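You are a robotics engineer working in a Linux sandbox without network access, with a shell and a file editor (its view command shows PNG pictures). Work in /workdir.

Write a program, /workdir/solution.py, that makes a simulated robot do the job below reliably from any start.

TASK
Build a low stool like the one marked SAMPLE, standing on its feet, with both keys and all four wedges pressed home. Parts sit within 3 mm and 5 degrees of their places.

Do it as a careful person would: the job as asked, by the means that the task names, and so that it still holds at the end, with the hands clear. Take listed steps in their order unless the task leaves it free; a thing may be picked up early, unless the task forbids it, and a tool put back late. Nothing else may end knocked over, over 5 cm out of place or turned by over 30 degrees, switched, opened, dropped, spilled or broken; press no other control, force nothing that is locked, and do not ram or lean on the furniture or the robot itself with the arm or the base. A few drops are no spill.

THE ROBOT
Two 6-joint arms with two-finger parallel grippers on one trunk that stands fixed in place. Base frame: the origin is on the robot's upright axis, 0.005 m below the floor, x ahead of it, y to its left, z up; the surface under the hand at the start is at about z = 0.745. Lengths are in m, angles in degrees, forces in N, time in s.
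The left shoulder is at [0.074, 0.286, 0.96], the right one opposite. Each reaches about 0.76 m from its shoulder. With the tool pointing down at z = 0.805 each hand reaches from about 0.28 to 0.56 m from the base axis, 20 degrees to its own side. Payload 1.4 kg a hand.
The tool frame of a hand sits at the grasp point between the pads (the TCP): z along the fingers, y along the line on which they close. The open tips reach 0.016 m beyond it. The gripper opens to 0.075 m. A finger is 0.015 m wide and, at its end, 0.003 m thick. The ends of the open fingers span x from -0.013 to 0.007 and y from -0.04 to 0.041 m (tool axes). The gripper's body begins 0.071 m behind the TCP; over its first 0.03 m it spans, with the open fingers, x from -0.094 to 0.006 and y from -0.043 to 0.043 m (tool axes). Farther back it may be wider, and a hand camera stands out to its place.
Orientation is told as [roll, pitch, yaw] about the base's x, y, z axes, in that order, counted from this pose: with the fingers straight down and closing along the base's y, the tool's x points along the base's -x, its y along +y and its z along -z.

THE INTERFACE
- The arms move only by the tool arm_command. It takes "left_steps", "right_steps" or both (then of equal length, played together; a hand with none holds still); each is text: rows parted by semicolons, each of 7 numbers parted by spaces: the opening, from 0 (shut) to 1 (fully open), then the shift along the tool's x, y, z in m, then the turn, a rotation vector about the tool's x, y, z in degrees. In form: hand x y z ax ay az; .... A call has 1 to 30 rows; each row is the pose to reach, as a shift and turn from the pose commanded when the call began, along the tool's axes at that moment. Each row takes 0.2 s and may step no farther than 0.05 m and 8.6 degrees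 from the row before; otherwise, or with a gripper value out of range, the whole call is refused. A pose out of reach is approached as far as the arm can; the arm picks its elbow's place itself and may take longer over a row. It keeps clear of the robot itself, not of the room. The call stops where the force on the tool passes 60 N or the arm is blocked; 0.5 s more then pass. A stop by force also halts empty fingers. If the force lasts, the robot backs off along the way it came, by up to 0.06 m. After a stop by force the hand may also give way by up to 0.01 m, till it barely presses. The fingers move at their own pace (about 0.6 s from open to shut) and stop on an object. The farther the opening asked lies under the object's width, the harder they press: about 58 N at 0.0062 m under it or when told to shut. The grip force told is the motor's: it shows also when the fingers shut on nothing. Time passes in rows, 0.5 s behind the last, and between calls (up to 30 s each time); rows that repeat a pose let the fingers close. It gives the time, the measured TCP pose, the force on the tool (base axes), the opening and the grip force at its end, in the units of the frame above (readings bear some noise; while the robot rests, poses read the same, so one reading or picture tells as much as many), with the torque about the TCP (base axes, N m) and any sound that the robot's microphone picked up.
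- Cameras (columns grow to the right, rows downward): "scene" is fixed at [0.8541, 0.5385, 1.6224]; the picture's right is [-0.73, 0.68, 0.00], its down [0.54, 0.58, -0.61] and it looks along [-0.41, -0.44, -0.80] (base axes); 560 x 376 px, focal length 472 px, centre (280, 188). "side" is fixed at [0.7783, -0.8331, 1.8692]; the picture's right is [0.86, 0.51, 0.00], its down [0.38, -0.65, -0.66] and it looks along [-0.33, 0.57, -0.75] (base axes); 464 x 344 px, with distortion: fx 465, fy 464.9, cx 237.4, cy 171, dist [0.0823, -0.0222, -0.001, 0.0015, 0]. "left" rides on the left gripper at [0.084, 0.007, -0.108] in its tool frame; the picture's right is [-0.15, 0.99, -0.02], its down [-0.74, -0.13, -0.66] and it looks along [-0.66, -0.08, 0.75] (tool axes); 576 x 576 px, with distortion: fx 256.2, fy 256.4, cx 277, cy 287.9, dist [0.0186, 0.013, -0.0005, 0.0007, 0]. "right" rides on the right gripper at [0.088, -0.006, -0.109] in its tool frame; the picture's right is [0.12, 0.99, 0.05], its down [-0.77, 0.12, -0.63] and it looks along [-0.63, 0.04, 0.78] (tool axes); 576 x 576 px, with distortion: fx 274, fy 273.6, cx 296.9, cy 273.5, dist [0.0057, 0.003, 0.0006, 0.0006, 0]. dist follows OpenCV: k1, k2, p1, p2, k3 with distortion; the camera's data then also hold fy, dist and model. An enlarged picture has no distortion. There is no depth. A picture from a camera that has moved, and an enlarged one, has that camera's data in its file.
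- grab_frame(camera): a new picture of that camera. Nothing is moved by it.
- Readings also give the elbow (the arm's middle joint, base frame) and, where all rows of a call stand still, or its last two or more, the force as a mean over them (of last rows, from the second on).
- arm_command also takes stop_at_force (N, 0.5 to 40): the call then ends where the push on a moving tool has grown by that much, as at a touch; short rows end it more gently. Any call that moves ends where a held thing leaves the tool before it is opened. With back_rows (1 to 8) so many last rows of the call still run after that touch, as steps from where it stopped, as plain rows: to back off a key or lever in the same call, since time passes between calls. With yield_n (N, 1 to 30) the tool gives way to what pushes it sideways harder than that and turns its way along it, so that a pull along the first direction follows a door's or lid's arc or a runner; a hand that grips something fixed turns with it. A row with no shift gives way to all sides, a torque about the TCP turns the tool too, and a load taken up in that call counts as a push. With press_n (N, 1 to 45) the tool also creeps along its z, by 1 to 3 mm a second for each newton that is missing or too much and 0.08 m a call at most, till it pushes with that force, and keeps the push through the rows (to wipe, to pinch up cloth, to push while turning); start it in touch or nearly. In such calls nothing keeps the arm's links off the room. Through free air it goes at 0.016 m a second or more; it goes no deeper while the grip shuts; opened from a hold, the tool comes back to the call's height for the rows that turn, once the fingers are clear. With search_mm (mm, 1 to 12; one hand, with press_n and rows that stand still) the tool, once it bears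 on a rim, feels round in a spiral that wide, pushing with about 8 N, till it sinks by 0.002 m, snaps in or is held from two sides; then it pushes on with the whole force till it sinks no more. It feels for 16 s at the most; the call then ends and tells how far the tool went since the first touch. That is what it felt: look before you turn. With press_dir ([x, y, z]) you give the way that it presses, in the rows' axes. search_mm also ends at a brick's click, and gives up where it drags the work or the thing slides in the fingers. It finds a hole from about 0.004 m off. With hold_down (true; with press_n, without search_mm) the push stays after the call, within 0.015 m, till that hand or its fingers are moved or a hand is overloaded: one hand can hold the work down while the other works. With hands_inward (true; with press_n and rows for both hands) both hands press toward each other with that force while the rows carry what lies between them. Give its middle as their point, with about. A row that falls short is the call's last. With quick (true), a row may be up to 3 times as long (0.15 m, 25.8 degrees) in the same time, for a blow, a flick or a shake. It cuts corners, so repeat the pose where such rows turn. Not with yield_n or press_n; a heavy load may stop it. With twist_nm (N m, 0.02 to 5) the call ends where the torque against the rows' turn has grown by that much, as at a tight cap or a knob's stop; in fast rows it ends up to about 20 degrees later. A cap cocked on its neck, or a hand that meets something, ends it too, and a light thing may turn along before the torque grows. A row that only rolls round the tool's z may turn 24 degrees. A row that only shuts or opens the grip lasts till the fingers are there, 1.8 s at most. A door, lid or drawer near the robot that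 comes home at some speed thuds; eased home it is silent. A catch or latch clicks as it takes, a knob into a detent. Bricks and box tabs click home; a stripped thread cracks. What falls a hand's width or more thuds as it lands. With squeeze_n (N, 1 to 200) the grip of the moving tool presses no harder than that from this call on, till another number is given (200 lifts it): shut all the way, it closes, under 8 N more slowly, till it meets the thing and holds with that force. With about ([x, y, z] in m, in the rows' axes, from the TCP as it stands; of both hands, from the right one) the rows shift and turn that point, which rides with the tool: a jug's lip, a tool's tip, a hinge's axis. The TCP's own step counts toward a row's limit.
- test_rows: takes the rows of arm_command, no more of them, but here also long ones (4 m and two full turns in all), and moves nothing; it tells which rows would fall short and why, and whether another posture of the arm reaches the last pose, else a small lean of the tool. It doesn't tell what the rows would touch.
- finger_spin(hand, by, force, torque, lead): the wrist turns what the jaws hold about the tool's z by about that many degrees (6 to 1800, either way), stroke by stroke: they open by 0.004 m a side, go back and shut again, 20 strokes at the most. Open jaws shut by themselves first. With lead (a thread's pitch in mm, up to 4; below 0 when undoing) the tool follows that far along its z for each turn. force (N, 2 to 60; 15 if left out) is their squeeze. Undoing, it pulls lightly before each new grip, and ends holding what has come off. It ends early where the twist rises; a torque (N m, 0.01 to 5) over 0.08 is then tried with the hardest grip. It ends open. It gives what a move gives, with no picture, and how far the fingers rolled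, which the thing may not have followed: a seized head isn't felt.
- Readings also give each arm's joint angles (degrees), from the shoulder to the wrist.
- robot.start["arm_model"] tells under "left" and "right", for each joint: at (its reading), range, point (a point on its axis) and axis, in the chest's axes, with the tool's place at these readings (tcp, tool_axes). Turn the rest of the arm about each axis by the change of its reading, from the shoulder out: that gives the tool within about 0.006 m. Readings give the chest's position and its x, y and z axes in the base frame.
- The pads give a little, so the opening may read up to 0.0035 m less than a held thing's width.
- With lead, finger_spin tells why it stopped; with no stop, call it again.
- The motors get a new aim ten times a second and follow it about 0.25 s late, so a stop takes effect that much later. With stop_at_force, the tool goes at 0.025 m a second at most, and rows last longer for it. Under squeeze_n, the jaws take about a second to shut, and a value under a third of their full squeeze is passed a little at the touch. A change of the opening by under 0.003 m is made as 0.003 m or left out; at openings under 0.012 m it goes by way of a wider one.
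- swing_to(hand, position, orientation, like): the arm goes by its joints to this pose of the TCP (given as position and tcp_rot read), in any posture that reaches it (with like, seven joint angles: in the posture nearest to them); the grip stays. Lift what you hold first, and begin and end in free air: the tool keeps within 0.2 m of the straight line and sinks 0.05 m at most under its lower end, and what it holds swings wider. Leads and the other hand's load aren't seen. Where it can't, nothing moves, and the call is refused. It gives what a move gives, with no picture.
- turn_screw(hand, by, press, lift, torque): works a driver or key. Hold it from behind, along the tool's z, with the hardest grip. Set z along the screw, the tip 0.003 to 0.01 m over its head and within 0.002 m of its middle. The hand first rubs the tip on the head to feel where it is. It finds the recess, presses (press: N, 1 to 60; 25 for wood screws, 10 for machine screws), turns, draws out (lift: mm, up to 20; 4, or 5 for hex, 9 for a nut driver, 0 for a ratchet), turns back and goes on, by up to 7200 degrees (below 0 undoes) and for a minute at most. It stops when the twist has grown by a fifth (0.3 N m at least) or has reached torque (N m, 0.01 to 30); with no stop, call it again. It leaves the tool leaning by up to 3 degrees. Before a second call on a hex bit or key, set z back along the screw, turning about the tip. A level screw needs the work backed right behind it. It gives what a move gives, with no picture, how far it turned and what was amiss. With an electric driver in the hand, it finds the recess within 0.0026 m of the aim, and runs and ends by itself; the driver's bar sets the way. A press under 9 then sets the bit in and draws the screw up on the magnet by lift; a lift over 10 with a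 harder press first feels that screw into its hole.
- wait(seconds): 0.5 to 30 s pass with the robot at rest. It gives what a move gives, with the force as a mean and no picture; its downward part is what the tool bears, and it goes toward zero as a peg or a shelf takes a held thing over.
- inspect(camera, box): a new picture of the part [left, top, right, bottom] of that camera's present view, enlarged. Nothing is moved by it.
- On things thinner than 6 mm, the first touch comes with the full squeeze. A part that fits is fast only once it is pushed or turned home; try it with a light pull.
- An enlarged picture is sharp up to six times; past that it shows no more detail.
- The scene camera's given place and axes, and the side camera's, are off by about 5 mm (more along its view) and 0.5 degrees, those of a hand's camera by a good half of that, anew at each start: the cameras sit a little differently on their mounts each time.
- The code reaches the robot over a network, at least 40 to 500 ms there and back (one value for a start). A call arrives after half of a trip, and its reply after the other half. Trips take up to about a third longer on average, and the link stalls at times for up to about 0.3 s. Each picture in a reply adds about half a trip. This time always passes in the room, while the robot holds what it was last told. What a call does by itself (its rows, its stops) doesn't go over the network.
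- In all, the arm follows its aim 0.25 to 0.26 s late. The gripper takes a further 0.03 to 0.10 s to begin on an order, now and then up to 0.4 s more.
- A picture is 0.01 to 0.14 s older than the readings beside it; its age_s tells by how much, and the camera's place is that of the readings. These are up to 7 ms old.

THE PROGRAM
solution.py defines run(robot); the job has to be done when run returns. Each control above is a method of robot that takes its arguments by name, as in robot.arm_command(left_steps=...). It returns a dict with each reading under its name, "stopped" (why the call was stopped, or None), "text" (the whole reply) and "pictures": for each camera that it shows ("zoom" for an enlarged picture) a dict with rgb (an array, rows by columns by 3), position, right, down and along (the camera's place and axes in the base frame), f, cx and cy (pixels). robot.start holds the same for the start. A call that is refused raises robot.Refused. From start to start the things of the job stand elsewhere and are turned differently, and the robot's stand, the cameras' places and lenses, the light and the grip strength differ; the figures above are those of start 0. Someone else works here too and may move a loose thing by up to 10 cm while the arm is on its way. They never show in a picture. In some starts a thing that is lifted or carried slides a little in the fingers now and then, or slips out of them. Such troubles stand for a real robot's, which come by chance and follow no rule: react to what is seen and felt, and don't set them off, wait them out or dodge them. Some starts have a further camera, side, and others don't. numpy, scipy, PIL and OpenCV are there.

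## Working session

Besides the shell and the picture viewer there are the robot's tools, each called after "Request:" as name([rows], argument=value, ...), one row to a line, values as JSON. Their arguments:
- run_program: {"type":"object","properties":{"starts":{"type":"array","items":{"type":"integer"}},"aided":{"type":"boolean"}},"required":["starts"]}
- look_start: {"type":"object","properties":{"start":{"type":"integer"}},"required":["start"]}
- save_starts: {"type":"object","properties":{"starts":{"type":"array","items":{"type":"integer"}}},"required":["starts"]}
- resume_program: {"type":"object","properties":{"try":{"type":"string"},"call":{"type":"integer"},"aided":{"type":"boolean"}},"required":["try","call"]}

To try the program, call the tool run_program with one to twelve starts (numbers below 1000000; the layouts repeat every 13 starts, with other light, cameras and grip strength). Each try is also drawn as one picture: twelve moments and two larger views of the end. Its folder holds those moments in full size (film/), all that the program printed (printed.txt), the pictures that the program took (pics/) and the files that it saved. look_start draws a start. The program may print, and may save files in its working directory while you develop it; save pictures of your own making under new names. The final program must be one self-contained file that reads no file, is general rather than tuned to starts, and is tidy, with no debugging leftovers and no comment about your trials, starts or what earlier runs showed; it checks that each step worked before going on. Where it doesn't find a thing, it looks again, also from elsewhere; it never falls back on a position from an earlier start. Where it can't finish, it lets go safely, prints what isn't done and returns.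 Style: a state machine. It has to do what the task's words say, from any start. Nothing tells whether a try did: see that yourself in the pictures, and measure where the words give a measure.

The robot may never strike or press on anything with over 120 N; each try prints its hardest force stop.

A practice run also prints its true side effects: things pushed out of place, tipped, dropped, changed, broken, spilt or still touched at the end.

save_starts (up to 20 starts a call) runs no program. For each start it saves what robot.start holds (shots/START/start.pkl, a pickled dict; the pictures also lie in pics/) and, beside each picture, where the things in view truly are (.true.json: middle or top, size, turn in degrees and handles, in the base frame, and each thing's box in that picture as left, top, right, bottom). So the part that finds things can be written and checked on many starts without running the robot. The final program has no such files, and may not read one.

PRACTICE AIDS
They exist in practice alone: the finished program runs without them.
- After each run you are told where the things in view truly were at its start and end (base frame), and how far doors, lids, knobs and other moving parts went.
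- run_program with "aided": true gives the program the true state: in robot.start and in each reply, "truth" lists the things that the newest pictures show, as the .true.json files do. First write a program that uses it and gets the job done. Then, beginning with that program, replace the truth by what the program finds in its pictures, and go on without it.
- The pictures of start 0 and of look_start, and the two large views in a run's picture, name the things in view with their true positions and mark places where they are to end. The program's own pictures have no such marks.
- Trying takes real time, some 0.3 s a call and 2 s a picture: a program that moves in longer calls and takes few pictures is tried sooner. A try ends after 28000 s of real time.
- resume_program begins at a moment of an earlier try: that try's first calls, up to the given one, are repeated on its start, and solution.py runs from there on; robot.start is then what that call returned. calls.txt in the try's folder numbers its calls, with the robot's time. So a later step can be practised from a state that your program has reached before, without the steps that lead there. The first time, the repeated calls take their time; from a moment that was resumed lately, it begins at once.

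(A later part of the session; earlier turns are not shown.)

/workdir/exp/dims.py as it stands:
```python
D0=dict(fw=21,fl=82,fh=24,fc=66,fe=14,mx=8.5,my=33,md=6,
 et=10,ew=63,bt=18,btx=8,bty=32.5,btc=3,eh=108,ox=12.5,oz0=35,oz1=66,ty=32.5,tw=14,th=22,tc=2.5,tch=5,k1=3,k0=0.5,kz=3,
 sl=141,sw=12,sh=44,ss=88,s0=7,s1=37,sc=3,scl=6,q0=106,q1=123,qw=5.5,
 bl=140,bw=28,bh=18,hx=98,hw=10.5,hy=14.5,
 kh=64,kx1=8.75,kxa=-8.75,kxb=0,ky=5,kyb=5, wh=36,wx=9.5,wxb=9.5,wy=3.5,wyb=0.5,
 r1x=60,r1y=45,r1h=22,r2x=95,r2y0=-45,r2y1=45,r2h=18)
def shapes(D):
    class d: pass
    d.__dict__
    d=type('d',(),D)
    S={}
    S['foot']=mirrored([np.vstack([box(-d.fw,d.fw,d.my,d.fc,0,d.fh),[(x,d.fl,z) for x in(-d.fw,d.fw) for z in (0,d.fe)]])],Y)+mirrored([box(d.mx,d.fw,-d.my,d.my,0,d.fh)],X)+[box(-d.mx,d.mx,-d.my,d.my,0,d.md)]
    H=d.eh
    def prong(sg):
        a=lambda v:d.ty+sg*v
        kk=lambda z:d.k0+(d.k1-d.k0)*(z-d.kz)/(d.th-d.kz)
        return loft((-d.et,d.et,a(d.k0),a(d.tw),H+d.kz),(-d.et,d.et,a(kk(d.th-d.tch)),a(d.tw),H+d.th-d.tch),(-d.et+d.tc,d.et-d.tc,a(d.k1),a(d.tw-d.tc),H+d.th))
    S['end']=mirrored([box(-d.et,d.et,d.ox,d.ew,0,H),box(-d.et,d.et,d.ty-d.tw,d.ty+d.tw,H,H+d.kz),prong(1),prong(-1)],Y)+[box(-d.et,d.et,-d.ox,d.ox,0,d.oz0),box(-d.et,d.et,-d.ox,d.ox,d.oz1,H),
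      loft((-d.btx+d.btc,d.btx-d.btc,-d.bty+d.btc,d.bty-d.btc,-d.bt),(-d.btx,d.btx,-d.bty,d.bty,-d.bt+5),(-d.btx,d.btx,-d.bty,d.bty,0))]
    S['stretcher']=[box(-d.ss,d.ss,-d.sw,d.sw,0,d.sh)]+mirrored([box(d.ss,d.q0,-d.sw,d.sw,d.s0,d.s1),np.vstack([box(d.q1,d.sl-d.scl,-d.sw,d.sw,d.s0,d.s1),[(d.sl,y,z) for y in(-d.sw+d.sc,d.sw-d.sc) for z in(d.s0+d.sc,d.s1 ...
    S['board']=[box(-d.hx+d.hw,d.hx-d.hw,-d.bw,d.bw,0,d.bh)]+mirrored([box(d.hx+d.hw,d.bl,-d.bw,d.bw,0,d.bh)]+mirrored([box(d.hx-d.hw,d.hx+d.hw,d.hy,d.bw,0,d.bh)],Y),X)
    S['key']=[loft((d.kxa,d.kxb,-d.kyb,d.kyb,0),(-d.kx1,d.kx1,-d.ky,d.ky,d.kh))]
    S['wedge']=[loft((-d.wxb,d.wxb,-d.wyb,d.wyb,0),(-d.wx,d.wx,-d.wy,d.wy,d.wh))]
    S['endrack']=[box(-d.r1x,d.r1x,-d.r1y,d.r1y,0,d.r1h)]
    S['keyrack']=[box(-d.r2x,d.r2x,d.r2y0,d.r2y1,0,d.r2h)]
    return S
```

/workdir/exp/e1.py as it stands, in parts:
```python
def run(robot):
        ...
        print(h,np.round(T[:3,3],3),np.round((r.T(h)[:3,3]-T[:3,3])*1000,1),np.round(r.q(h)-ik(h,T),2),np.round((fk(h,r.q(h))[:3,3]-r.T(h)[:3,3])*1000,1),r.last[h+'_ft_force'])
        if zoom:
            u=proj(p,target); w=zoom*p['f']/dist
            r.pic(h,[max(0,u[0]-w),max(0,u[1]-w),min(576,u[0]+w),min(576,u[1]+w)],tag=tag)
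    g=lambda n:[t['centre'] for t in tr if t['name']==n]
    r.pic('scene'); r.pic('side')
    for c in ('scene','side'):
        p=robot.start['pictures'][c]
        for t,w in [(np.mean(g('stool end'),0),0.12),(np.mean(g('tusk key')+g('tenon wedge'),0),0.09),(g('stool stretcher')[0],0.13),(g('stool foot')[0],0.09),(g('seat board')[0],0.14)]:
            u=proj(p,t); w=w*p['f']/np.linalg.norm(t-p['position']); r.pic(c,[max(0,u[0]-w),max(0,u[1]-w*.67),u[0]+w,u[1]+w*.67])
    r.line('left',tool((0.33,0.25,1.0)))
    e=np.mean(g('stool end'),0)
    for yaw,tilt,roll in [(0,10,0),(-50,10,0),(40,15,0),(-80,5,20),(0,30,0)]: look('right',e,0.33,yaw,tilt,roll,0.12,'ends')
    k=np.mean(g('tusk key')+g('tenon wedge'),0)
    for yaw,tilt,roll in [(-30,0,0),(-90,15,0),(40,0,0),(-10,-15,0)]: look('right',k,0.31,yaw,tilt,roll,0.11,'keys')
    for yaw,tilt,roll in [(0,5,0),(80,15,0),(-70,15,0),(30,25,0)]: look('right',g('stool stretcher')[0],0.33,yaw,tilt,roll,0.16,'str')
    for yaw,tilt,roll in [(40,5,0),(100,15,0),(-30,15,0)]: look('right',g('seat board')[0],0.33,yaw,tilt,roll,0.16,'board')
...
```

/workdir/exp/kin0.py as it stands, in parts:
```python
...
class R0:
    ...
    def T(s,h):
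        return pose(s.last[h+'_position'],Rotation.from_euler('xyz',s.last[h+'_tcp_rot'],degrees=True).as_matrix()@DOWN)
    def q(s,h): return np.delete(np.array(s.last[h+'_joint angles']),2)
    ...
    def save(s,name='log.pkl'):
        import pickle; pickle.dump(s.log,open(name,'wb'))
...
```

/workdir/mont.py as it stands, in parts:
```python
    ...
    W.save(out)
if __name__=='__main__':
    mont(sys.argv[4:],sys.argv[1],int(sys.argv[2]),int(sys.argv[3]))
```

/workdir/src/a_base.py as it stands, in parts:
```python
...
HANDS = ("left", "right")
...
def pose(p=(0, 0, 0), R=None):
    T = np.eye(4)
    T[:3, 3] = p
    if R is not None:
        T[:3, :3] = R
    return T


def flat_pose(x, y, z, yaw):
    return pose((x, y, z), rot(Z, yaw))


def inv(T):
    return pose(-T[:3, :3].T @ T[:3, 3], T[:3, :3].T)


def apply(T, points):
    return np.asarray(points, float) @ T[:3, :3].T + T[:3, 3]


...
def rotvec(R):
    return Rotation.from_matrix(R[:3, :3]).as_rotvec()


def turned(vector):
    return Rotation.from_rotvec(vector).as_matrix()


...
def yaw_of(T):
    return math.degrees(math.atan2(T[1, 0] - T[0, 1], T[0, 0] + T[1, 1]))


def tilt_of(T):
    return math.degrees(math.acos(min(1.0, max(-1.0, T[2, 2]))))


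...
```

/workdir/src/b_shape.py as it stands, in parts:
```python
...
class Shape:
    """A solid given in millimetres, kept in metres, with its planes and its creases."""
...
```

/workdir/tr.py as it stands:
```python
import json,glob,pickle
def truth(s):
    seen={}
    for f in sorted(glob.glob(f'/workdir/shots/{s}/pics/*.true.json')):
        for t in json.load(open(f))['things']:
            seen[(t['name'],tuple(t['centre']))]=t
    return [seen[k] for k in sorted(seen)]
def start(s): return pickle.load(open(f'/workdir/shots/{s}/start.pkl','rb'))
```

```bash
cd /workdir; cat > src/d_vision.py <<'EOF'


# ----------------------------------------------------------------------------
# Pictures and the scene estimate
# ----------------------------------------------------------------------------


def camera_pose(data):
    u, _, vt = np.linalg.svd(np.column_stack([data["right"], data["down"], data["along"]]))
    return pose(data["position"], u @ vt)


def lookup(image, points):
    """Bilinear values of an image at an array of (column, row) points."""
    grid = points.reshape(len(points), -1, 2).astype(np.float32)
    values = cv2.remap(image, grid, None, cv2.INTER_LINEAR, borderMode=cv2.BORDER_REPLICATE)
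    return values.reshape(points.shape[:-1] + image.shape[2:])


class View:
    """A picture without distortion, tied to the node of its camera."""

    def __init__(self, data, camera):
        self.camera = camera
        self.focal = np.array([data["f"], data.get("fy", data["f"])], float)
        self.centre = np.array([data["cx"], data["cy"]], float) - 0.5
        rgb = np.ascontiguousarray(data["rgb"])
        if data.get("dist") is not None:
            K = np.array([[self.focal[0], 0, self.centre[0]], [0, self.focal[1], self.centre[1]], [0, 0, 1]])
            rgb = cv2.undistort(rgb, K, np.asarray(data["dist"], float))
        self.rgb = rgb
        self.size = np.array(rgb.shape[1::-1])
        red, green, blue = np.moveaxis(rgb.astype(np.float32), 2, 0)
        self.colour = np.dstack([(red + green + blue) / 3, 1.5 * (red - green), 0.7 * (green - blue)])
        # High on wood and low on the bench, whatever the exposure and the colour cast.
        self.wood = 3.0 * np.log((red + 25) / (green + 25)) + 0.6 * np.log(red + 25)
        self._slopes = {}

    def project(self, points):
        """Pixels of points given in the camera's own axes."""
        return self.centre + self.focal * points[..., :2] / np.maximum(points[..., 2:], 1e-3)

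    def rays(self, pixels):
        return np.concatenate([(pixels - self.centre) / self.focal, np.ones(pixels.shape[:-1] + (1,))], -1)

    def inside(self, pixels, margin=0.0):
        return np.all((pixels >= margin) & (pixels <= self.size - 1 - margin), axis=-1)

    def slopes(self, blur):
        """Steps of woodiness and of brightness along columns and rows, at a blur in pixels."""
        if blur not in self._slopes:
            layers = cv2.GaussianBlur(np.dstack([self.wood, np.log(self.colour[..., 0] + 25)]), (0, 0), blur)
            steps = [cv2.Sobel(layers, cv2.CV_32F, dx, 1 - dx, ksize=3) * (2.5 * blur / 8) for dx in (1, 0)]
            self._slopes[blur] = np.dstack(steps)
        return self._slopes[blur]


class Node:
    """A frame in the scene, posed against its parent; with a shape, it is a thing."""

    def __init__(self, name, parent, T, shape=None, stuff=None):
        self.name, self.parent, self.T, self.shape, self.stuff = name, parent, T, shape, stuff
        self.slot = None
        self.tracked = shape is not None and len(shape.edges) > 0

    def world(self):
        return self.T if self.parent is None else self.parent.world() @ self.T

    def chain(self):
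        return [self] + ([] if self.parent is None else self.parent.chain())


class Marks:
    """Points on the visible edges of things in one view, as arrays of equal length."""

    def __init__(self, **arrays):
        self.__dict__.update(arrays)

    def __len__(self):
        return len(self.pixel)

    def __getitem__(self, which):
        return Marks(**{name: values[which] for name, values in self.__dict__.items()})


class Scene:
    """The poses of things, hands and cameras and the parts' scale, with their joint covariance."""

    def __init__(self, scale, scale_spread):
        self.nodes = []
        self.scale = scale
        self.values = np.zeros(1)
        self.cov = np.array([[scale_spread ** 2]])

    # -- bookkeeping ---------------------------------------------------------

    def reserve(self, spreads):
        """Add plain unknowns to the estimate and return their slots."""
        start = len(self.cov)
        self.cov = np.pad(self.cov, (0, len(spreads)))
        self.cov[start:, start:] = np.diag(np.square(spreads))
        self.values = np.pad(self.values, (0, len(spreads)))
        return np.arange(start, len(self.cov))

    @staticmethod
    def spread(millimetres, degrees):
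        return np.r_[np.broadcast_to(millimetres, 3) / 1000, np.radians(np.broadcast_to(degrees, 3))]

    def add(self, node, millimetres=None, degrees=None):
        if millimetres is not None:
            node.slot = self.reserve(self.spread(millimetres, degrees))
        self.nodes.append(node)
        return node

    def loosen(self, node, millimetres, degrees):
        self.cov[node.slot, node.slot] += self.spread(millimetres, degrees) ** 2

    def reset(self, node, parent, T, millimetres, degrees):
        """Forget what was known of a node and pose it afresh."""
        node.parent, node.T = parent, T
        self.cov[node.slot, :] = self.cov[:, node.slot] = 0
        self.loosen(node, millimetres, degrees)

    def size_of(self, node):
        return 1.0 if node.stuff == "robot" else self.scale

    def snapshot(self):
        return [node.T for node in self.nodes], self.scale, self.values

    def restore(self, base, step=None):
        poses, self.scale, self.values = base
        if step is not None:
            self.scale, self.values = self.scale + step[0], self.values + step
        for node, T in zip(self.nodes, poses):
            moved = step is not None and node.slot is not None
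            node.T = T @ pose(step[node.slot[:3]], turned(step[node.slot[3:]])) if moved else T

    def motion(self, node, points):
        """How points fixed to a node move in the world with each unknown."""
        result = np.zeros((len(points), 3, len(self.cov)))
        for link in node.chain():
            if link.slot is not None:
                T = link.world()
                result[:, :, link.slot[:3]] = T[:3, :3]
                result[:, :, link.slot[3:]] = np.cross(T[:3, :3].T, (points - T[:3, 3])[:, None]).transpose(0, 2, 1)
        return result

    def doubt(self, node, other, point=None):
        """The standard deviation, in metres, of a point of one node as seen from another."""
        points = np.array([node.world()[:3, 3] if point is None else point])
        J = (self.motion(node, points) - self.motion(other, points))[0]
        return math.sqrt(max(np.linalg.eigvalsh(J @ self.cov @ J.T)[-1], 0.0))

    # -- what a view should show ---------------------------------------------

    def cast(self, view, pixels):
        """Depth, index of the thing (-1 for none) and surface normal behind each pixel."""
        camera = view.camera.world()
        rays = view.rays(pixels) @ camera[:3, :3].T
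        lengths = np.linalg.norm(rays, axis=1)
        depth, owner = np.full(len(rays), np.inf), np.full(len(rays), -1)
        normal = np.tile(Z, (len(rays), 1))
        for index, node in enumerate(self.nodes):
            if node.shape is None:
                continue
            T, size = node.world(), self.size_of(node)
            offset = apply(T, node.shape.middle * size) - camera[:3, 3]
            reach = offset @ offset - (node.shape.radius * size) ** 2
            near = np.flatnonzero((rays @ offset / lengths > math.sqrt(max(reach, 0))) | (reach < 0))
            if len(near):
                t, n = node.shape.cast(apply(inv(T), camera[:3, 3]) / size, rays[near] @ T[:3, :3] / size)
                first = t < depth[near]
                hit = near[first]
                depth[hit], owner[hit], normal[hit] = t[first], index, n[first] @ T[:3, :3].T
        return depth, owner, normal

    def marks(self, view, spacing=6.0):
        """Sample the edges that the view should show, with their response to the unknowns."""
        camera = view.camera.world()
        back = inv(camera)
        owner, edge, where, points, heading = [], [], [], [], []
        for index, node in enumerate(self.nodes):
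            if not node.tracked:
                continue
            ends = apply(back @ node.world(), node.shape.edges * self.size_of(node))
            pixels = view.project(ends)
            lengths = np.linalg.norm(pixels[:, 1] - pixels[:, 0], axis=1)
            shown = np.all((pixels.max(1) > 0) & (pixels.min(1) < view.size), axis=1) & (ends[..., 2].max(1) > 0.03)
            counts = np.where(shown & (lengths > 3), np.clip(lengths / spacing, 1, 150), 0).astype(int)
            which = np.repeat(np.arange(len(ends)), counts)
            t = (np.arange(len(which)) - np.repeat(np.cumsum(counts) - counts, counts) + 0.5) / counts[which]
            owner.append(np.full(len(which), index))
            edge.append(which)
            where.append(t)
            heading.append(ends[which, 1] - ends[which, 0])
            points.append(ends[which, 0] + t[:, None] * heading[-1])
        m = Marks(owner=np.concatenate(owner), edge=np.concatenate(edge), where=np.concatenate(where),
                  point=np.vstack(points), heading=np.vstack(heading), pixel=view.project(np.vstack(points)))
        m = m[view.inside(m.pixel, 5) & (m.point[:, 2] > 0.03)]
        m = m[self.cast(view, m.pixel)[0] > m.point[:, 2] - 0.0006]
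        m.tangent = view.project(m.point + 1e-3 * m.heading) - m.pixel
        m.tangent /= np.linalg.norm(m.tangent, axis=1, keepdims=True)
        m.normal = m.tangent[:, ::-1] * (-1, 1)
        m = self._classify(view, m)
        world = apply(camera, m.point)
        lens = np.zeros((len(m), 2, 3))
        lens[:, 0, 0], lens[:, 1, 1] = view.focal[:, None] / m.point[:, 2]
        lens[:, :, 2] = -(m.pixel - view.centre) / m.point[:, 2:]
        moved = -self.motion(view.camera, world)
        for index in np.unique(m.owner):
            node, own = self.nodes[index], m.owner == index
            moved[own] += self.motion(node, world[own])
            if node.stuff != "robot":
                moved[own, :, 0] = (world[own] - node.world()[:3, 3]) / self.scale
        m.flow = lens @ camera[:3, :3].T @ moved
        m.across = np.einsum("ni,nij->nj", m.normal, m.flow)
        return m

    def _classify(self, view, m):
        """Keep the marks that part two unlike surfaces; say which side is wood or lit."""
        offsets = np.array([-2.5, -0.4, 0.4, 2.5])[:, None, None]
        depth, owner, normal = self.cast(view, (m.pixel + offsets * m.normal).reshape(-1, 2))
        depth, owner, normal = depth.reshape(4, -1), owner.reshape(4, -1), normal.reshape(4, -1, 3)
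        stuff = np.array([node.stuff for node in self.nodes] + ["bench"], object)[owner]
        alike = (owner[:-1] == owner[1:]) & (np.sum(normal[:-1] * normal[1:], axis=2) > 0.9)
        steady = alike | ((owner[:-1] == owner[1:]) & (stuff[1:] == "robot"))
        jump = np.abs(np.minimum(depth[1], 9) - np.minimum(depth[2], 9)) > 0.004
        m.wood = (stuff[2] == "wood") * 1.0 - (stuff[1] == "wood")
        lit = normal[2, :, 2] - normal[1, :, 2]
        m.lit = np.where((stuff[1] == stuff[2]) & ~jump & (np.abs(lit) > 0.5), np.sign(lit), 0.0)
        m.clean = steady[0] & steady[2]
        own_robot = np.array([node.stuff == "robot" for node in self.nodes])[m.owner]
        foreign = (stuff == "robot") & (owner != m.owner) & (depth < m.point[:, 2])
        keep = (~alike[1] | jump) & ~foreign.any(0) & ~(own_robot & (stuff[1] == stuff[2]))
        return m[keep]

    # -- coarse search -------------------------------------------------------

    @staticmethod
    def _scores(view, m, shifts, blur):
        """How well each set of shifted marks lies on steps of the picture."""
        pixels = m.pixel + shifts
        slopes = lookup(view.slopes(blur), pixels)
        across = slopes[..., :2] * m.normal[:, :1] + slopes[..., 2:] * m.normal[:, 1:]
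        along = slopes[..., :2] * m.tangent[:, :1] + slopes[..., 2:] * m.tangent[:, 1:]
        outline = across[..., 0] * m.wood
        outline = (outline - 0.5 * np.abs(along[..., 0])) / (np.abs(outline) + np.abs(along[..., 0]) + 0.35)
        crease = np.abs(across[..., 1]) * np.where(across[..., 1] * m.lit < 0, 0.4, 1.0)
        crease = 0.6 * (crease - 0.7 * np.abs(along[..., 1])) / (crease + np.abs(along[..., 1]) + 0.15)
        return np.sum(np.where(m.wood != 0, outline, crease) * view.inside(pixels), axis=1)

    def search(self, view, m, cov):
        """The step of the unknowns, within their covariance, that lays the marks best on the picture."""
        m = m[np.unique(np.linspace(0, len(m) - 1, 260).astype(int))]
        variances, axes = np.linalg.eigh(cov)
        root = axes * np.sqrt(np.maximum(variances, 0))
        _, gains, modes = np.linalg.svd(m.across @ root / math.sqrt(len(m)), full_matrices=False)
        count = min(6, int(np.sum(gains > 0.5)))
        if count == 0 or gains[0] < 0.9:
            return np.zeros(len(cov))
        gains, basis = gains[:count], root @ modes[:count].T
        flow = (m.flow @ basis).reshape(-1, count).T.astype(np.float32)

        def rate(guesses, blur):
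            shifts = (guesses.astype(np.float32) @ flow).reshape(len(guesses), -1, 2)
            return self._scores(view, m, shifts, blur) / len(m) - 0.003 * np.sum(guesses ** 2, axis=1)

        blur = 1.5
        while np.prod(2 * np.round(2.8 * gains / (1.3 * blur)) + 1) > 3000:
            blur *= 2
        reaches = np.round(2.8 * gains / (1.3 * blur)).astype(int)
        grid = np.array(list(itertools.product(*[range(-r, r + 1) for r in reaches])), float)
        order = np.argsort(-rate(grid * 1.3 * blur / gains, blur))
        seeds = []
        for cell in grid[order[:60]]:
            if len(seeds) < 4 and all(np.abs(cell - other).max() > 1 for other in seeds):
                seeds.append(cell)
        guesses = np.array(seeds + [np.zeros(count)]) * 1.3 * blur / gains
        moves = np.vstack([np.zeros(count), np.eye(count), -np.eye(count)]) / gains
        while True:
            for stride in (0.8, 0.8, 0.8, 0.4, 0.4, 0.4):
                tried = guesses[:, None] + moves * stride * blur
                rates = rate(tried.reshape(-1, count), blur).reshape(len(guesses), -1)
                gain = np.maximum(rates - rates[:, :1], 0)
                merged = guesses + (gain / np.maximum(gain.max(1, keepdims=True), 1e-9)) @ moves * stride * blur
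                tried = np.concatenate([tried, merged[:, None]], axis=1)
                rates = np.column_stack([rates, rate(merged, blur)])
                guesses = tried[np.arange(len(guesses)), rates.argmax(1)]
            if blur <= 1.5:
                return basis @ guesses[rates.max(1).argmax()]
            blur /= 2

    # -- fine fit ------------------------------------------------------------

    @staticmethod
    def match(view, m, reach):
        """For each mark, the offset of the likeliest step across it, and how marked that step is."""
        steps = np.arange(-reach - 1.5, reach + 1.6, 0.5)
        line = m.pixel[:, None] + steps[:, None] * m.normal[:, None]
        colour = np.mean([lookup(view.colour, line + k * m.tangent[:, None]) for k in (-2, -1, 0, 1, 2)], axis=0)
        change = colour[:, 4:] + colour[:, 3:-1] - colour[:, 1:-3] - colour[:, :-4]
        steps = steps[2:-2]
        size = np.linalg.norm(change, axis=2)
        contrast = size / (colour[:, 2:-2, 0] + 30)
        woody = change[..., 0] * 0.25 + change[..., 1]
        sense = np.where(woody * m.wood[:, None] < 0, 0.15, 1.0) * np.where(change[..., 0] * m.lit[:, None] < 0, 0.4, 1.0)
        peak = np.pad((size[:, 1:-1] >= size[:, :-2]) & (size[:, 1:-1] > size[:, 2:]), ((0, 0), (1, 1)))
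        strength = peak * sense * contrast ** 2 / (contrast ** 2 + 0.2 ** 2)
        best = np.clip((strength * np.exp(-0.5 * (steps / (0.5 * reach)) ** 2)).argmax(1), 1, len(steps) - 2)
        rows = np.arange(len(m))
        before, at, after = (size[rows, best + k] for k in (-1, 0, 1))
        fraction = np.clip(0.5 * (before - after) / np.minimum(before - 2 * at + after, -1e-6), -0.5, 0.5)
        return steps[best] + 0.5 * fraction, strength[rows, best]

    def _weights(self, view, m, strength):
        """The information of each mark; marks along one edge share their errors."""
        _, line, counts = np.unique(m.owner * 1000 + m.edge, return_inverse=True, return_counts=True)
        variance = 0.3 ** 2 + (0.00012 * view.focal[0] / m.point[:, 2]) ** 2
        return strength * np.where(m.clean, 1.0, 0.25) / variance / np.maximum(counts[line] / 3, 1)

    def _solve(self, views, base, step, reaches, skip=()):
        """Iterate the fit from a step; return the new step and the information gained."""
        for reach in reaches:
            self.restore(base, step)
            rows = []
            for view in views:
                m = self.marks(view)
                m = m[~np.isin(m.owner, skip)]
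                if len(m):
                    offset, strength = self.match(view, m, reach)
                    rows.append((m.across, offset, self._weights(view, m, strength)))
            if not rows:
                return step, np.zeros_like(self.cov)
            J, offset, weight = (np.concatenate(column) for column in zip(*rows))
            target = offset + J @ step
            for width in (0.5 * reach, 0.35 * reach, 0.25 * reach):
                robust = weight / (1 + ((target - J @ step) / max(width, 0.7)) ** 2) ** 2
                information = J.T @ (J * robust[:, None])
                step = self.cov @ np.linalg.solve(np.eye(len(step)) + information @ self.cov, J.T @ (robust * target))
        return step, information

    def agreement(self, views):
        """For each thing in view: the share of its marks that lie on a step, and their number."""
        tally = {}
        for view in views:
            m = self.marks(view)
            if len(m):
                offset, strength = self.match(view, m, 3.0)
                slack = np.maximum(1.0, 0.0003 * view.focal[0] / m.point[:, 2])
                good = (np.abs(offset) < slack) & (strength > 0.2)
                weight = np.where(m.wood != 0, 1.0, 0.4) * np.where(m.clean, 1.0, 0.4)
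                for index in np.unique(m.owner):
                    own = m.owner == index
                    tally[index] = tally.get(index, 0) + np.array([weight[own] @ good[own], weight[own].sum()])
        return {self.nodes[index]: (good / total, total) for index, (good, total) in tally.items()}

    def fit(self, views):
        """Update the estimate from pictures taken at one moment; return the agreement of each thing."""
        base, step, cov = self.snapshot(), np.zeros(len(self.cov)), self.cov.copy()
        for view in views:
            step, cov = self._lock_on(view, base, step, cov)
        step, information = self._solve(views, base, step, (5.0, 3.0))
        self.restore(base, step)
        report = self.agreement(views)
        doubted = [self.nodes.index(node) for node, (share, _) in report.items() if share < 0.45]
        if doubted:
            step, information = self._solve(views, base, step, (3.0,), doubted)
            self.restore(base, step)
        cov = self.cov @ np.linalg.inv(np.eye(len(step)) + information @ self.cov)
        self.cov = (cov + cov.T) / 2
        return report

    def _lock_on(self, view, base, step, cov):
        """Search for all things together, then for one after the other, each narrowing the next search."""
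        self.restore(base, step)
        m = self.marks(view)
        if len(m) < 8:
            return step, cov
        own = [node.slot for node in view.camera.chain() if node.slot is not None]
        shared = np.concatenate(own)
        camera_only = cov[:, shared] @ np.linalg.pinv(cov[np.ix_(shared, shared)], hermitian=True) @ cov[shared]
        jump = self.search(view, m, camera_only)
        if jump.any():
            step = step + jump
            cov = self._narrowed(cov, m.across, 1 / (len(m) * 4.0 ** 2 / 6))
            self.restore(base, step)
            m = self.marks(view)
        start = step
        things, counts = np.unique(m.owner, return_counts=True)
        for index in things[np.argsort(-counts)]:
            part = m[m.owner == index]
            part.pixel = part.pixel + part.flow @ (step - start)
            if len(part) < 6:
                continue
            jump = self.search(view, part, cov)
            if jump.any():
                if self._scores(view, part, (part.flow @ jump)[None], 1.5)[0] > 0.2 * len(part):
                    step = step + jump
                    cov = self._narrowed(cov, part.across, 1 / (len(part) * 1.5 ** 2 / 6))
        return step, cov

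    @staticmethod
    def _narrowed(cov, J, weight):
        cov = cov @ np.linalg.inv(np.eye(len(cov)) + weight * J.T @ J @ cov)
        return (cov + cov.T) / 2
EOF
cat > exp/dbg.py <<'EOF'
def overlay(scene,view,k=1.5):
    im=cv2.resize(view.rgb,None,fx=k,fy=k,interpolation=cv2.INTER_CUBIC)
    im=(255*(im/255.)**0.8).astype(np.uint8)
    m=scene.marks(view,3.0)
    if len(m):
        o,s=scene.match(view,m,3.0)
        for p,a,b in zip(m.pixel,o,s):
            c=(0,255,0) if abs(a)<1.0 and b>0.2 else (0,120,255) if b<=0.2 else (255,0,255)
            x,y=np.round((p+0.5)*k-0.5).astype(int); im[y,x]=c; im[y,min(x+1,im.shape[1]-1)]=c
    return im
def show(ims,out='m.png',cols=2):
    from PIL import Image
    w=max(i.shape[1] for i in ims);rows=[ims[i:i+cols] for i in range(0,len(ims),cols)]
    W=np.zeros((sum(max(i.shape[0] for i in r) for r in rows),w*min(cols,len(ims)),3),np.uint8);y=0
    for r in rows:
        for j,i in enumerate(r): W[y:y+i.shape[0],j*w:j*w+i.shape[1]]=i
        y+=max(i.shape[0] for i in r)
    Image.fromarray(W).save(out)
def rep(r): return ' '.join('%s:%.2f/%d'%(n.name,a,b) for n,(a,b) in r.items())
EOF
cat > t1.py <<'EOF'
import pickle,time,sys
for f in 'src/a_base.py src/b_shape.py src/d_vision.py exp/dims.py exp/dbg.py exp/kin0.py'.split(): exec(open(f).read())
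np.set_printoptions(precision=2,suppress=True,linewidth=170)
from tr import *
KIND={'stool foot':'foot','stool end':'end','stool stretcher':'stretcher','seat board':'board','tusk key':'key','tenon wedge':'wedge'}
def truth_scene(T,D,mm=1,deg=0.7):
    SH={k:Shape(v) for k,v in shapes(D).items()}
    s=(T[0]['size'][0]/0.28+[t for t in T if 'stretch' in t['name']][0]['size'][0]/0.282)/2
    sc=Scene(s,0.0001); z0=T[0]['foot_top_z'][0]
    tab=sc.add(Node('bench',None,pose((0,0,z0))))
    for i,t in enumerate(T):
        k=KIND[t['name']]; sh=SH[k]; z=t['foot_top_z'][0]-z0-sh.low[2]*s
        inr=k in('end','key','wedge')
        sc.add(Node(k+str(i),tab,flat_pose(*t['centre'][:2],z,t['yaw']),sh,'wood'),(mm,mm,0.5 if inr else 0.01),(0.5,0.5,deg) if inr else (0.01,0.01,deg))
    g=lambda n:np.array([t['centre'] for t in T if t['name']==n])
    w=g('tenon wedge');d=w[np.argmin(w[:,1])]-w[np.argmax(w[:,1])]; yaw=math.degrees(math.atan2(d[1],d[0]))
    sc.add(Node('endrack',tab,flat_pose(*g('stool end').mean(0)[:2],0,yaw),SH['endrack'],'rack'),(mm,mm,0.01),(0.01,0.01,deg))
    sc.add(Node('keyrack',tab,flat_pose(*w.mean(0)[:2],0,yaw)@pose((0,0.0275*s,0)),SH['keyrack'],'rack'),(mm,mm,0.01),(0.01,0.01,deg))
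    return sc
if __name__=='__main__':
    L=pickle.load(open('runs/004_start0/log.pkl','rb'))
    ims=[]
    for i in map(int,sys.argv[1:]):
        sc=truth_scene(truth(0),D0); p=L[i]
        hand=p['cam'] in HANDS
        cam=sc.add(Node('cam',None,camera_pose(p)),8 if hand else 5,3 if hand else 0.5)
        t=time.time()
        vs=[View(p,cam)]
        if hand and p['zoom']: vs=[View(L[i-1],cam)]+vs
        r=sc.fit(vs); print(i,round(time.time()-t,2),rep(r)); D=inv(camera_pose(p))@cam.T; print(D[:3,3]*1000,np.degrees(rotvec(D)))
        ims.append(overlay(sc,vs[-1]))
    show(ims)
EOF
python3 t1.py 2 7 12 29
```

```text
2 0.3 end2:0.56/117 end3:0.59/248 stretcher6:1.00/1 key11:0.25/42 key12:0.00/0 endrack:0.08/17 keyrack:0.79/24
[-2.12  0.52  5.52] [-0.37  0.08  0.33]
7 0.37 end2:0.76/165 end3:0.76/182 stretcher6:0.93/41 wedge9:0.37/4 key11:0.16/8 key12:0.41/25 endrack:0.38/30 keyrack:0.71/34
[0.41 2.81 6.53] [ 0.2  -0.51 -0.03]
12 0.25 end2:0.79/80 end3:0.86/70 stretcher6:0.74/20 wedge7:0.89/8 wedge8:0.78/9 wedge9:1.00/2 key11:0.84/11 key12:0.86/10 endrack:0.35/14 keyrack:0.63/27
[-10.71   4.02   1.45] [ 1.32  2.84 -0.84]
29 0.38 board1:0.90/97 end2:0.83/38 end3:0.43/50 foot4:0.75/380 foot5:0.84/64 stretcher6:0.44/58 wedge9:0.18/5 wedge10:0.76/8 key11:0.47/7 key12:0.43/10 endrack:0.00/9 keyrack:0.40/14
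[0.67 3.21 1.07] [ 1.36  0.19 -1.01]
```

View /workdir/m.png

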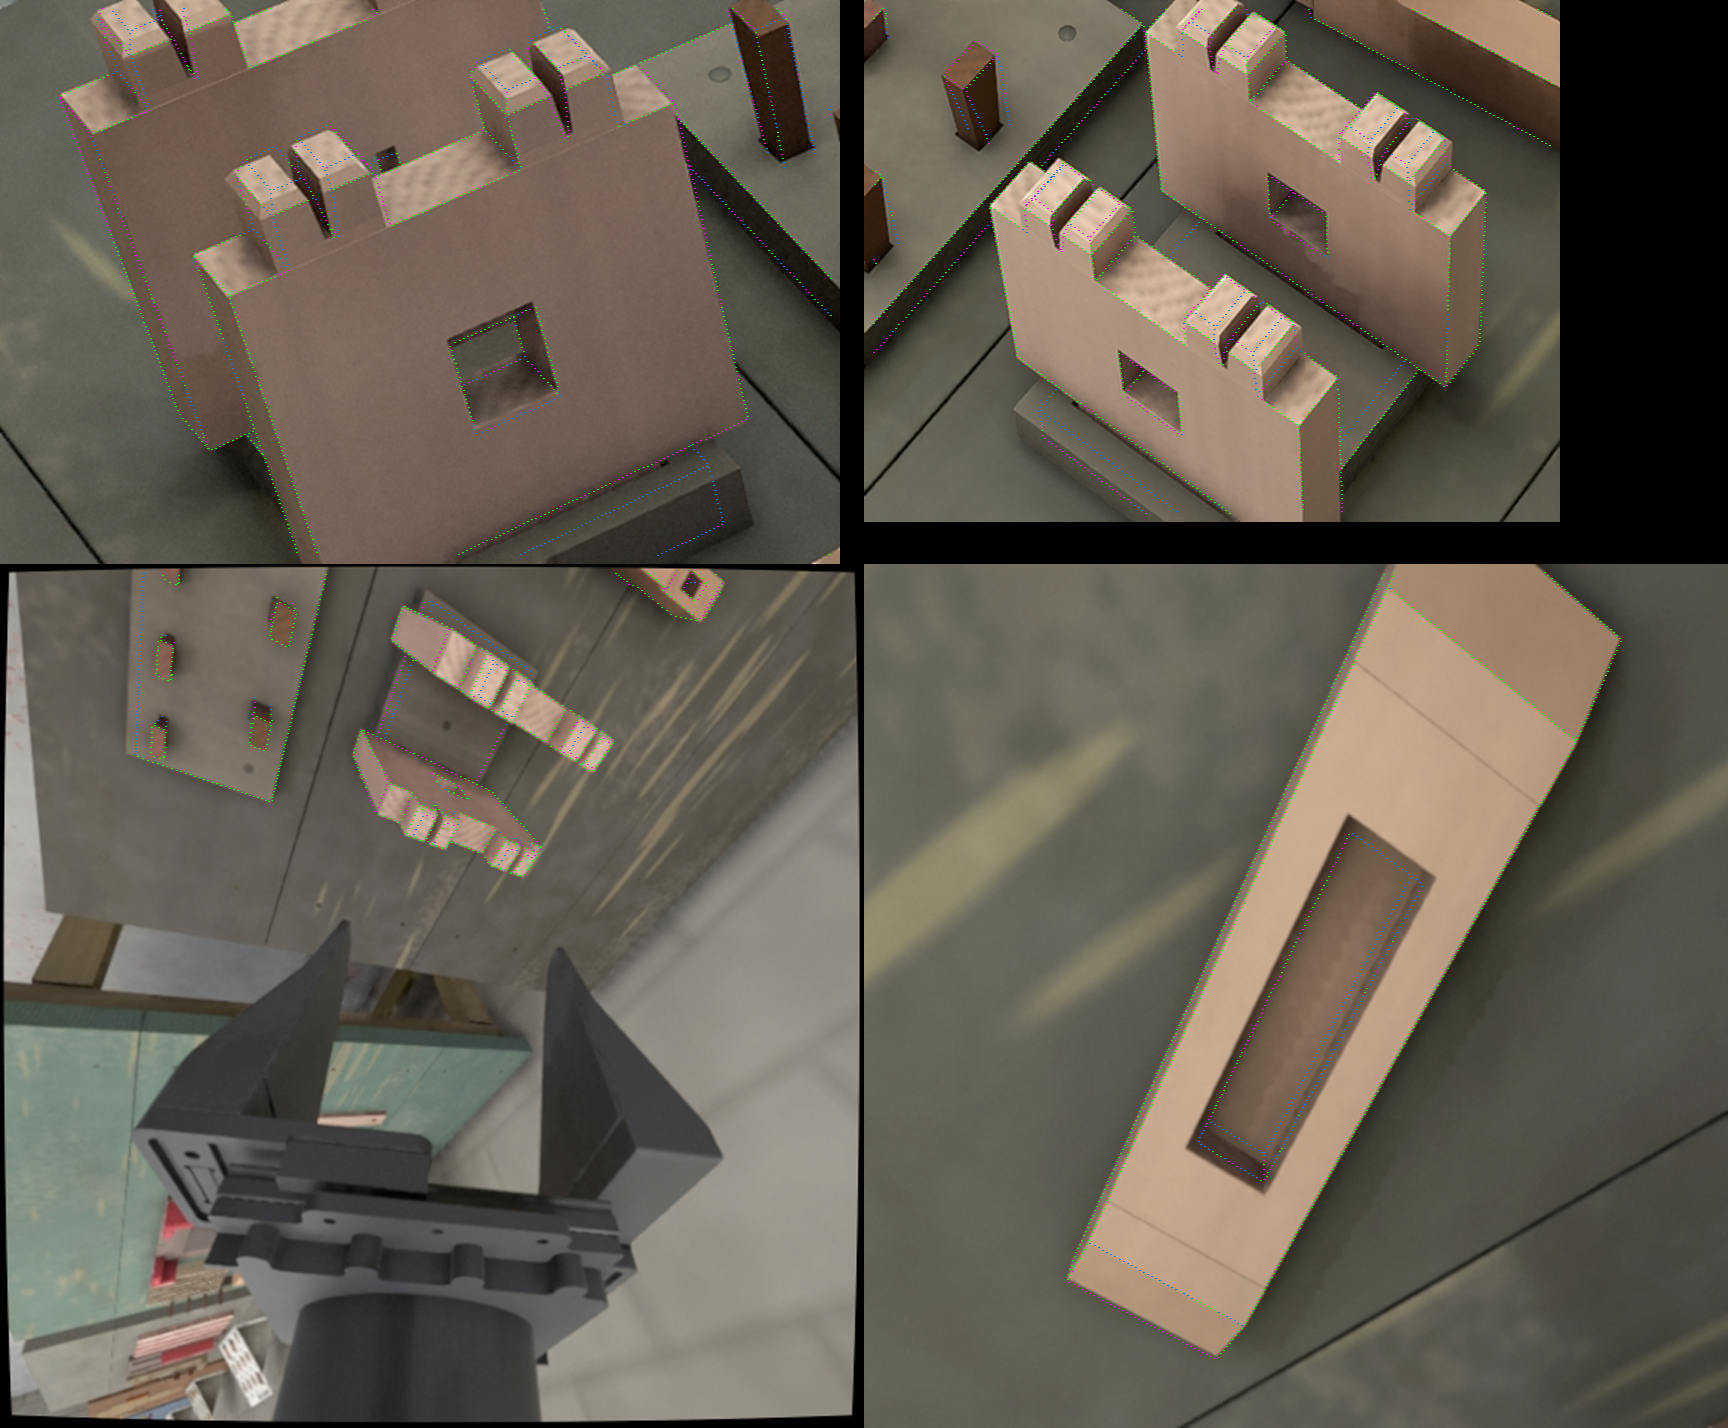

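```bash
cd /workdir; cat > fitdims.py <<'EOF'
from t1 import *
import json,os
def edges_for(sh,pieces):
    P=[np.asarray(p,float)/1000 for p in pieces]
    return np.array([[P[k][i]*(1-t)+P[k][j]*t for t in ts] for k,i,j,*ts in sh.spans])
def fitdims(sc,groups,D,free,reaches,prior=3.0):
    views=[v for g in groups for v in g]
    base=sc.snapshot(); step=np.zeros(len(sc.cov)); n=len(step); D=dict(D); bias=0; D00=dict(D); cams=sorted({v.name for v in views}); fs=np.zeros(len(cams))
    for reach in reaches:
        P=shapes(D); SH={k:Shape(v) for k,v in P.items()}
        dE={k:np.array([(edges_for(SH[k],shapes({**D,f:D[f]+0.01})[k])-SH[k].edges)/0.01 for f in free]) for k in P}
        for nd in sc.nodes:
            if nd.shape is not None and nd.stuff!='robot': nd.kind=nd.name.rstrip('0123456789'); nd.shape=SH[nd.kind]
        sc.restore(base,step); rows=[]
        for v in views:
            m=sc.marks(v,4.0)
            if not len(m): continue
            rr=min(reach,max(3,reach*v.focal[0]/np.median(m.point[:,2])/3000))
            o,s=sc.match(v,m,rr); w=sc._weights(v,m,s); Jd=np.zeros((len(m),len(free)+1+len(cams)))
            lens=np.zeros((len(m),2,3)); lens[:,0,0],lens[:,1,1]=v.focal[:,None]/m.point[:,2]; lens[:,:,2]=-(m.pixel-v.centre)/m.point[:,2:]
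            a=np.einsum('ni,nij->nj',m.normal,lens@v.camera.world()[:3,:3].T)
            for i in np.unique(m.owner):
                nd=sc.nodes[i]; own=m.owner==i
                if nd.stuff=='robot': continue
                d=dE[nd.kind][:,m.edge[own]]; t=m.where[own][None,:,None]; d=(d[:,:,0]*(1-t)+d[:,:,1]*t)*sc.scale
                Jd[own,:len(free)]=np.einsum('fnk,nk->nf',d,a[own]@nd.world()[:3,:3])
            Jd[:,len(free)]=-(m.wood+m.lit); o=o-bias*Jd[:,len(free)]
            Jd[:,len(free)+1+cams.index(v.name)]=np.sum((m.pixel-v.centre)*m.normal,1)
            rows.append((np.hstack([m.across,Jd]),o,w,np.full(len(m),rr)))
        J,o,w,rr=(np.concatenate(c) for c in zip(*rows))
        C=np.zeros((J.shape[1],)*2); C[:n,:n]=sc.cov; k=np.arange(n,J.shape[1]); C[k,k]=np.r_[[prior**2]*len(free),1,[FS**2]*len(cams)]
        x=np.r_[step,[D[f]-D00[f] for f in free],bias,fs]; tgt=o+J@x
        for wd in (0.5,0.35,0.25):
            rb=w/(1+((tgt-J@x)/np.maximum(wd*rr,0.7))**2)**2; H=J.T@(J*rb[:,None]); A=np.eye(len(x))+H@C; x=C@np.linalg.solve(A,J.T@(rb*tgt))
        step=x[:n]; bias=x[n+len(free)]; f2=x[n+len(free)+1:]
        for v in views: v.focal=v.focal*(1+f2[cams.index(v.name)])/(1+fs[cams.index(v.name)])
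        fs=f2
        for f,d in zip(free,x[n:]): D[f]=D00[f]+d
        r=tgt-J@x; print(reach,len(r),'med',np.median(np.abs(r)).round(3),'bias',round(bias,2),dict(zip(cams,(fs*100).round(2).tolist())),flush=True)
    sd=np.sqrt(np.diag(C@np.linalg.inv(A)))[n:]
    print('; '.join('%s=%.2f(%.2f)'%(f,D[f],s) for f,s in zip(free,sd)))
    sc.restore(base,step)
    return D
FS=0.01
if __name__=='__main__':
    D=dict(D0)
    if os.path.exists('D.json'): D.update(json.load(open('D.json')))
    for a in sys.argv[1:]: k,v=a.split('='); D[k]=float(v)
    L=pickle.load(open('runs/004_start0/log.pkl','rb'))
    sc=truth_scene(truth(0),D); groups=[]
    for c in ('scene','side'):
        ps=[p for p in L if p['cam']==c]; cam=sc.add(Node(c,None,camera_pose(ps[0])),5,0.5); g=[View(p,cam) for p in ps]
        for v in g: v.name=c
        groups.append(g)
    for i in range(12,44,2):
        p=L[i]; cam=sc.add(Node('cam',None,camera_pose(p)),8,3); g=[View(p,cam),View(L[i+1],cam)]
        for v in g: v.name=p['cam']
        groups.append(g)
    for g in groups:
        C=sc.cov.copy(); B=sc.snapshot(); sc.fit(g); T=g[0].camera.T; sc.restore(B); sc.cov=C; g[0].camera.T=T
    free=[k for k in D if k not in('bl','bt','btx','bty','btc','wyb','wxb','kxa','r2y1x')]
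    D=fitdims(sc,[g[1:] if g[0].name in HANDS else g for g in groups],D,free,(12,12,8,8,5,5,3,3))
    json.dump(D,open('D.json','w'))
    for nd in sc.nodes:
        if nd.shape is not None: print(nd.name,nd.T[:3,3]*1000,round(yaw_of(nd.T),2),round(tilt_of(nd.T),2),end=' | ')
    for i,g in zip(range(12,44,2),groups[2:]):
        E=inv(camera_pose(L[i]))@g[0].camera.T; print(L[i]['cam'],E[:3,3]*1000,np.degrees(rotvec(E)))
    show([overlay(sc,v) for v in (groups[0][1],groups[0][2],groups[1][1],groups[1][3])])
EOF
python3 fitdims.py mx=9.3 my=35 th=23 r1x=66 r1y=48 r2y0=-49 k1=4
```

```text
12 23851 med 0.241 bias 0.05 {'left': 0.84, 'right': 0.26, 'scene': 0.19, 'side': -0.39}
12 23502 med 0.18 bias 0.07 {'left': 0.69, 'right': -0.09, 'scene': -0.0, 'side': -0.31}
8 23614 med 0.154 bias 0.09 {'left': 0.32, 'right': -0.04, 'scene': -0.06, 'side': -0.09}
8 24120 med 0.146 bias 0.08 {'left': 0.28, 'right': -0.03, 'scene': -0.14, 'side': -0.17}
5 24103 med 0.136 bias 0.09 {'left': 0.16, 'right': -0.02, 'scene': -0.21, 'side': -0.21}
5 24101 med 0.135 bias 0.08 {'left': 0.16, 'right': -0.03, 'scene': -0.21, 'side': -0.21}
3 24110 med 0.126 bias 0.09 {'left': 0.16, 'right': -0.03, 'scene': -0.24, 'side': -0.23}
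3 24109 med 0.125 bias 0.09 {'left': 0.16, 'right': -0.02, 'scene': -0.24, 'side': -0.22}
fw=21.05(0.02); fl=82.08(0.04); fh=23.58(0.06); fc=66.06(0.05); fe=11.68(0.06); mx=10.40(0.02); my=35.41(0.03); md=4.58(0.10); et=10.02(0.01); ew=62.93(0.03); eh=109.90(0.08); ox=12.50(0.04); oz0=38.42(0.14); oz1=69.71(0.11); ty=34.02(0.02); tw=15.04(0.02); th=20.28(0.04); tc=1.97(0.02); tch=2.83(0.04); k1=2.85(0.02); k0=0.16(0.05); kz=2.39(0.24); sl=141.14(0.11); sw=11.95(0.02); sh=43.51(0.07); ss=84.82(0.05); s0=6.78(0.07); s1=36.63(0.06); sc=2.91(0.15); scl=4.18(0.12); q0=103.02(0.06); q1=118.95(0.06); qw=5.38(0.03); bw=28.04(0.02); bh=17.52(0.05); hx=95.05(0.04); hw=10.40(0.02); hy=15.36(0.02); kh=63.76(0.37); kx1=8.74(0.02); kxb=4.47(0.23); ky=5.01(0.02); kyb=4.89(0.13); wh=35.80(0.26); wx=9.53(0.02); wy=3.64(0.02); r1x=64.98(0.05); r1y=51.93(0.04); r1h=21.59(0.09); r2x=94.98(0.05); r2y0=-47.79(0.95); r2y1=47.19(0.95); r2h=21.65(0.09)
board0 [357.93 400.17   0.  ] 80.82 0.0 | board1 [440.48 -82.04   0.  ] 39.76 0.0 | end2 [ 464.9  -439.12   21.52] -96.12 0.09 | end3 [ 473.28 -360.26   21.51] -96.09 0.02 | foot4 [365.45  92.45  -0.  ] -157.51 0.0 | foot5 [545.9  133.26  -0.  ] 172.78 0.0 | stretcher6 [ 497.85 -253.83    0.  ] 179.32 0.0 | wedge7 [ 275.91 -465.8     7.92] -96.06 0.07 | wedge8 [ 280.99 -418.64    7.92] -95.97 0.07 | wedge9 [ 285.99 -371.32    7.92] -96.09 0.05 | wedge10 [ 290.98 -324.1     7.91] -96.06 0.11 | key11 [ 333.75 -435.41    3.99] -95.95 0.27 | key12 [ 340.24 -376.41    3.99] -96.1 0.23 | endrack [ 469.06 -399.63   -0.  ] -96.09 0.0 | keyrack [ 310.91 -397.91   -0.  ] -96.09 0.0 | right [-11.89   5.73  -3.76] [ 1.06  3.45 -0.47]
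right [-10.95  -0.95  -3.14] [-1.39  2.93 -0.84]
right [-10.72  -0.85  -1.71] [-0.8   3.89 -0.3 ]
right [-9.73  5.57 -3.34] [ 1.96  2.74 -0.35]
right [-7.78 -3.92 -0.34] [-2.32  2.22 -1.42]
right [-8.89 -1.07 -2.13] [-1.64  2.48 -1.18]
right [-7.2  -0.64  0.98] [-1.41  1.87 -2.05]
right [-8.11  0.95 -1.94] [ 1.14  2.53 -1.13]
left [1.93 1.22 0.12] [ 1.04  0.04 -0.89]
left [-1.49 -1.12 -0.72] [ 0.07 -0.32 -1.36]
left [1.22 3.72 3.75] [ 1.09  1.13 -0.21]
left [ 0.75 -0.84 -1.61] [ 1.06 -0.2  -0.68]
left [ 0.8  -0.54 -1.6 ] [ 0.49 -0.38 -1.33]
left [1.68 1.53 0.32] [-0.16 -0.64 -1.82]
left [-0.3   4.31  1.69] [ 1.47  0.46 -1.06]
left [ 0.01 -2.29  2.17] [-1.59  0.04 -1.01]
```

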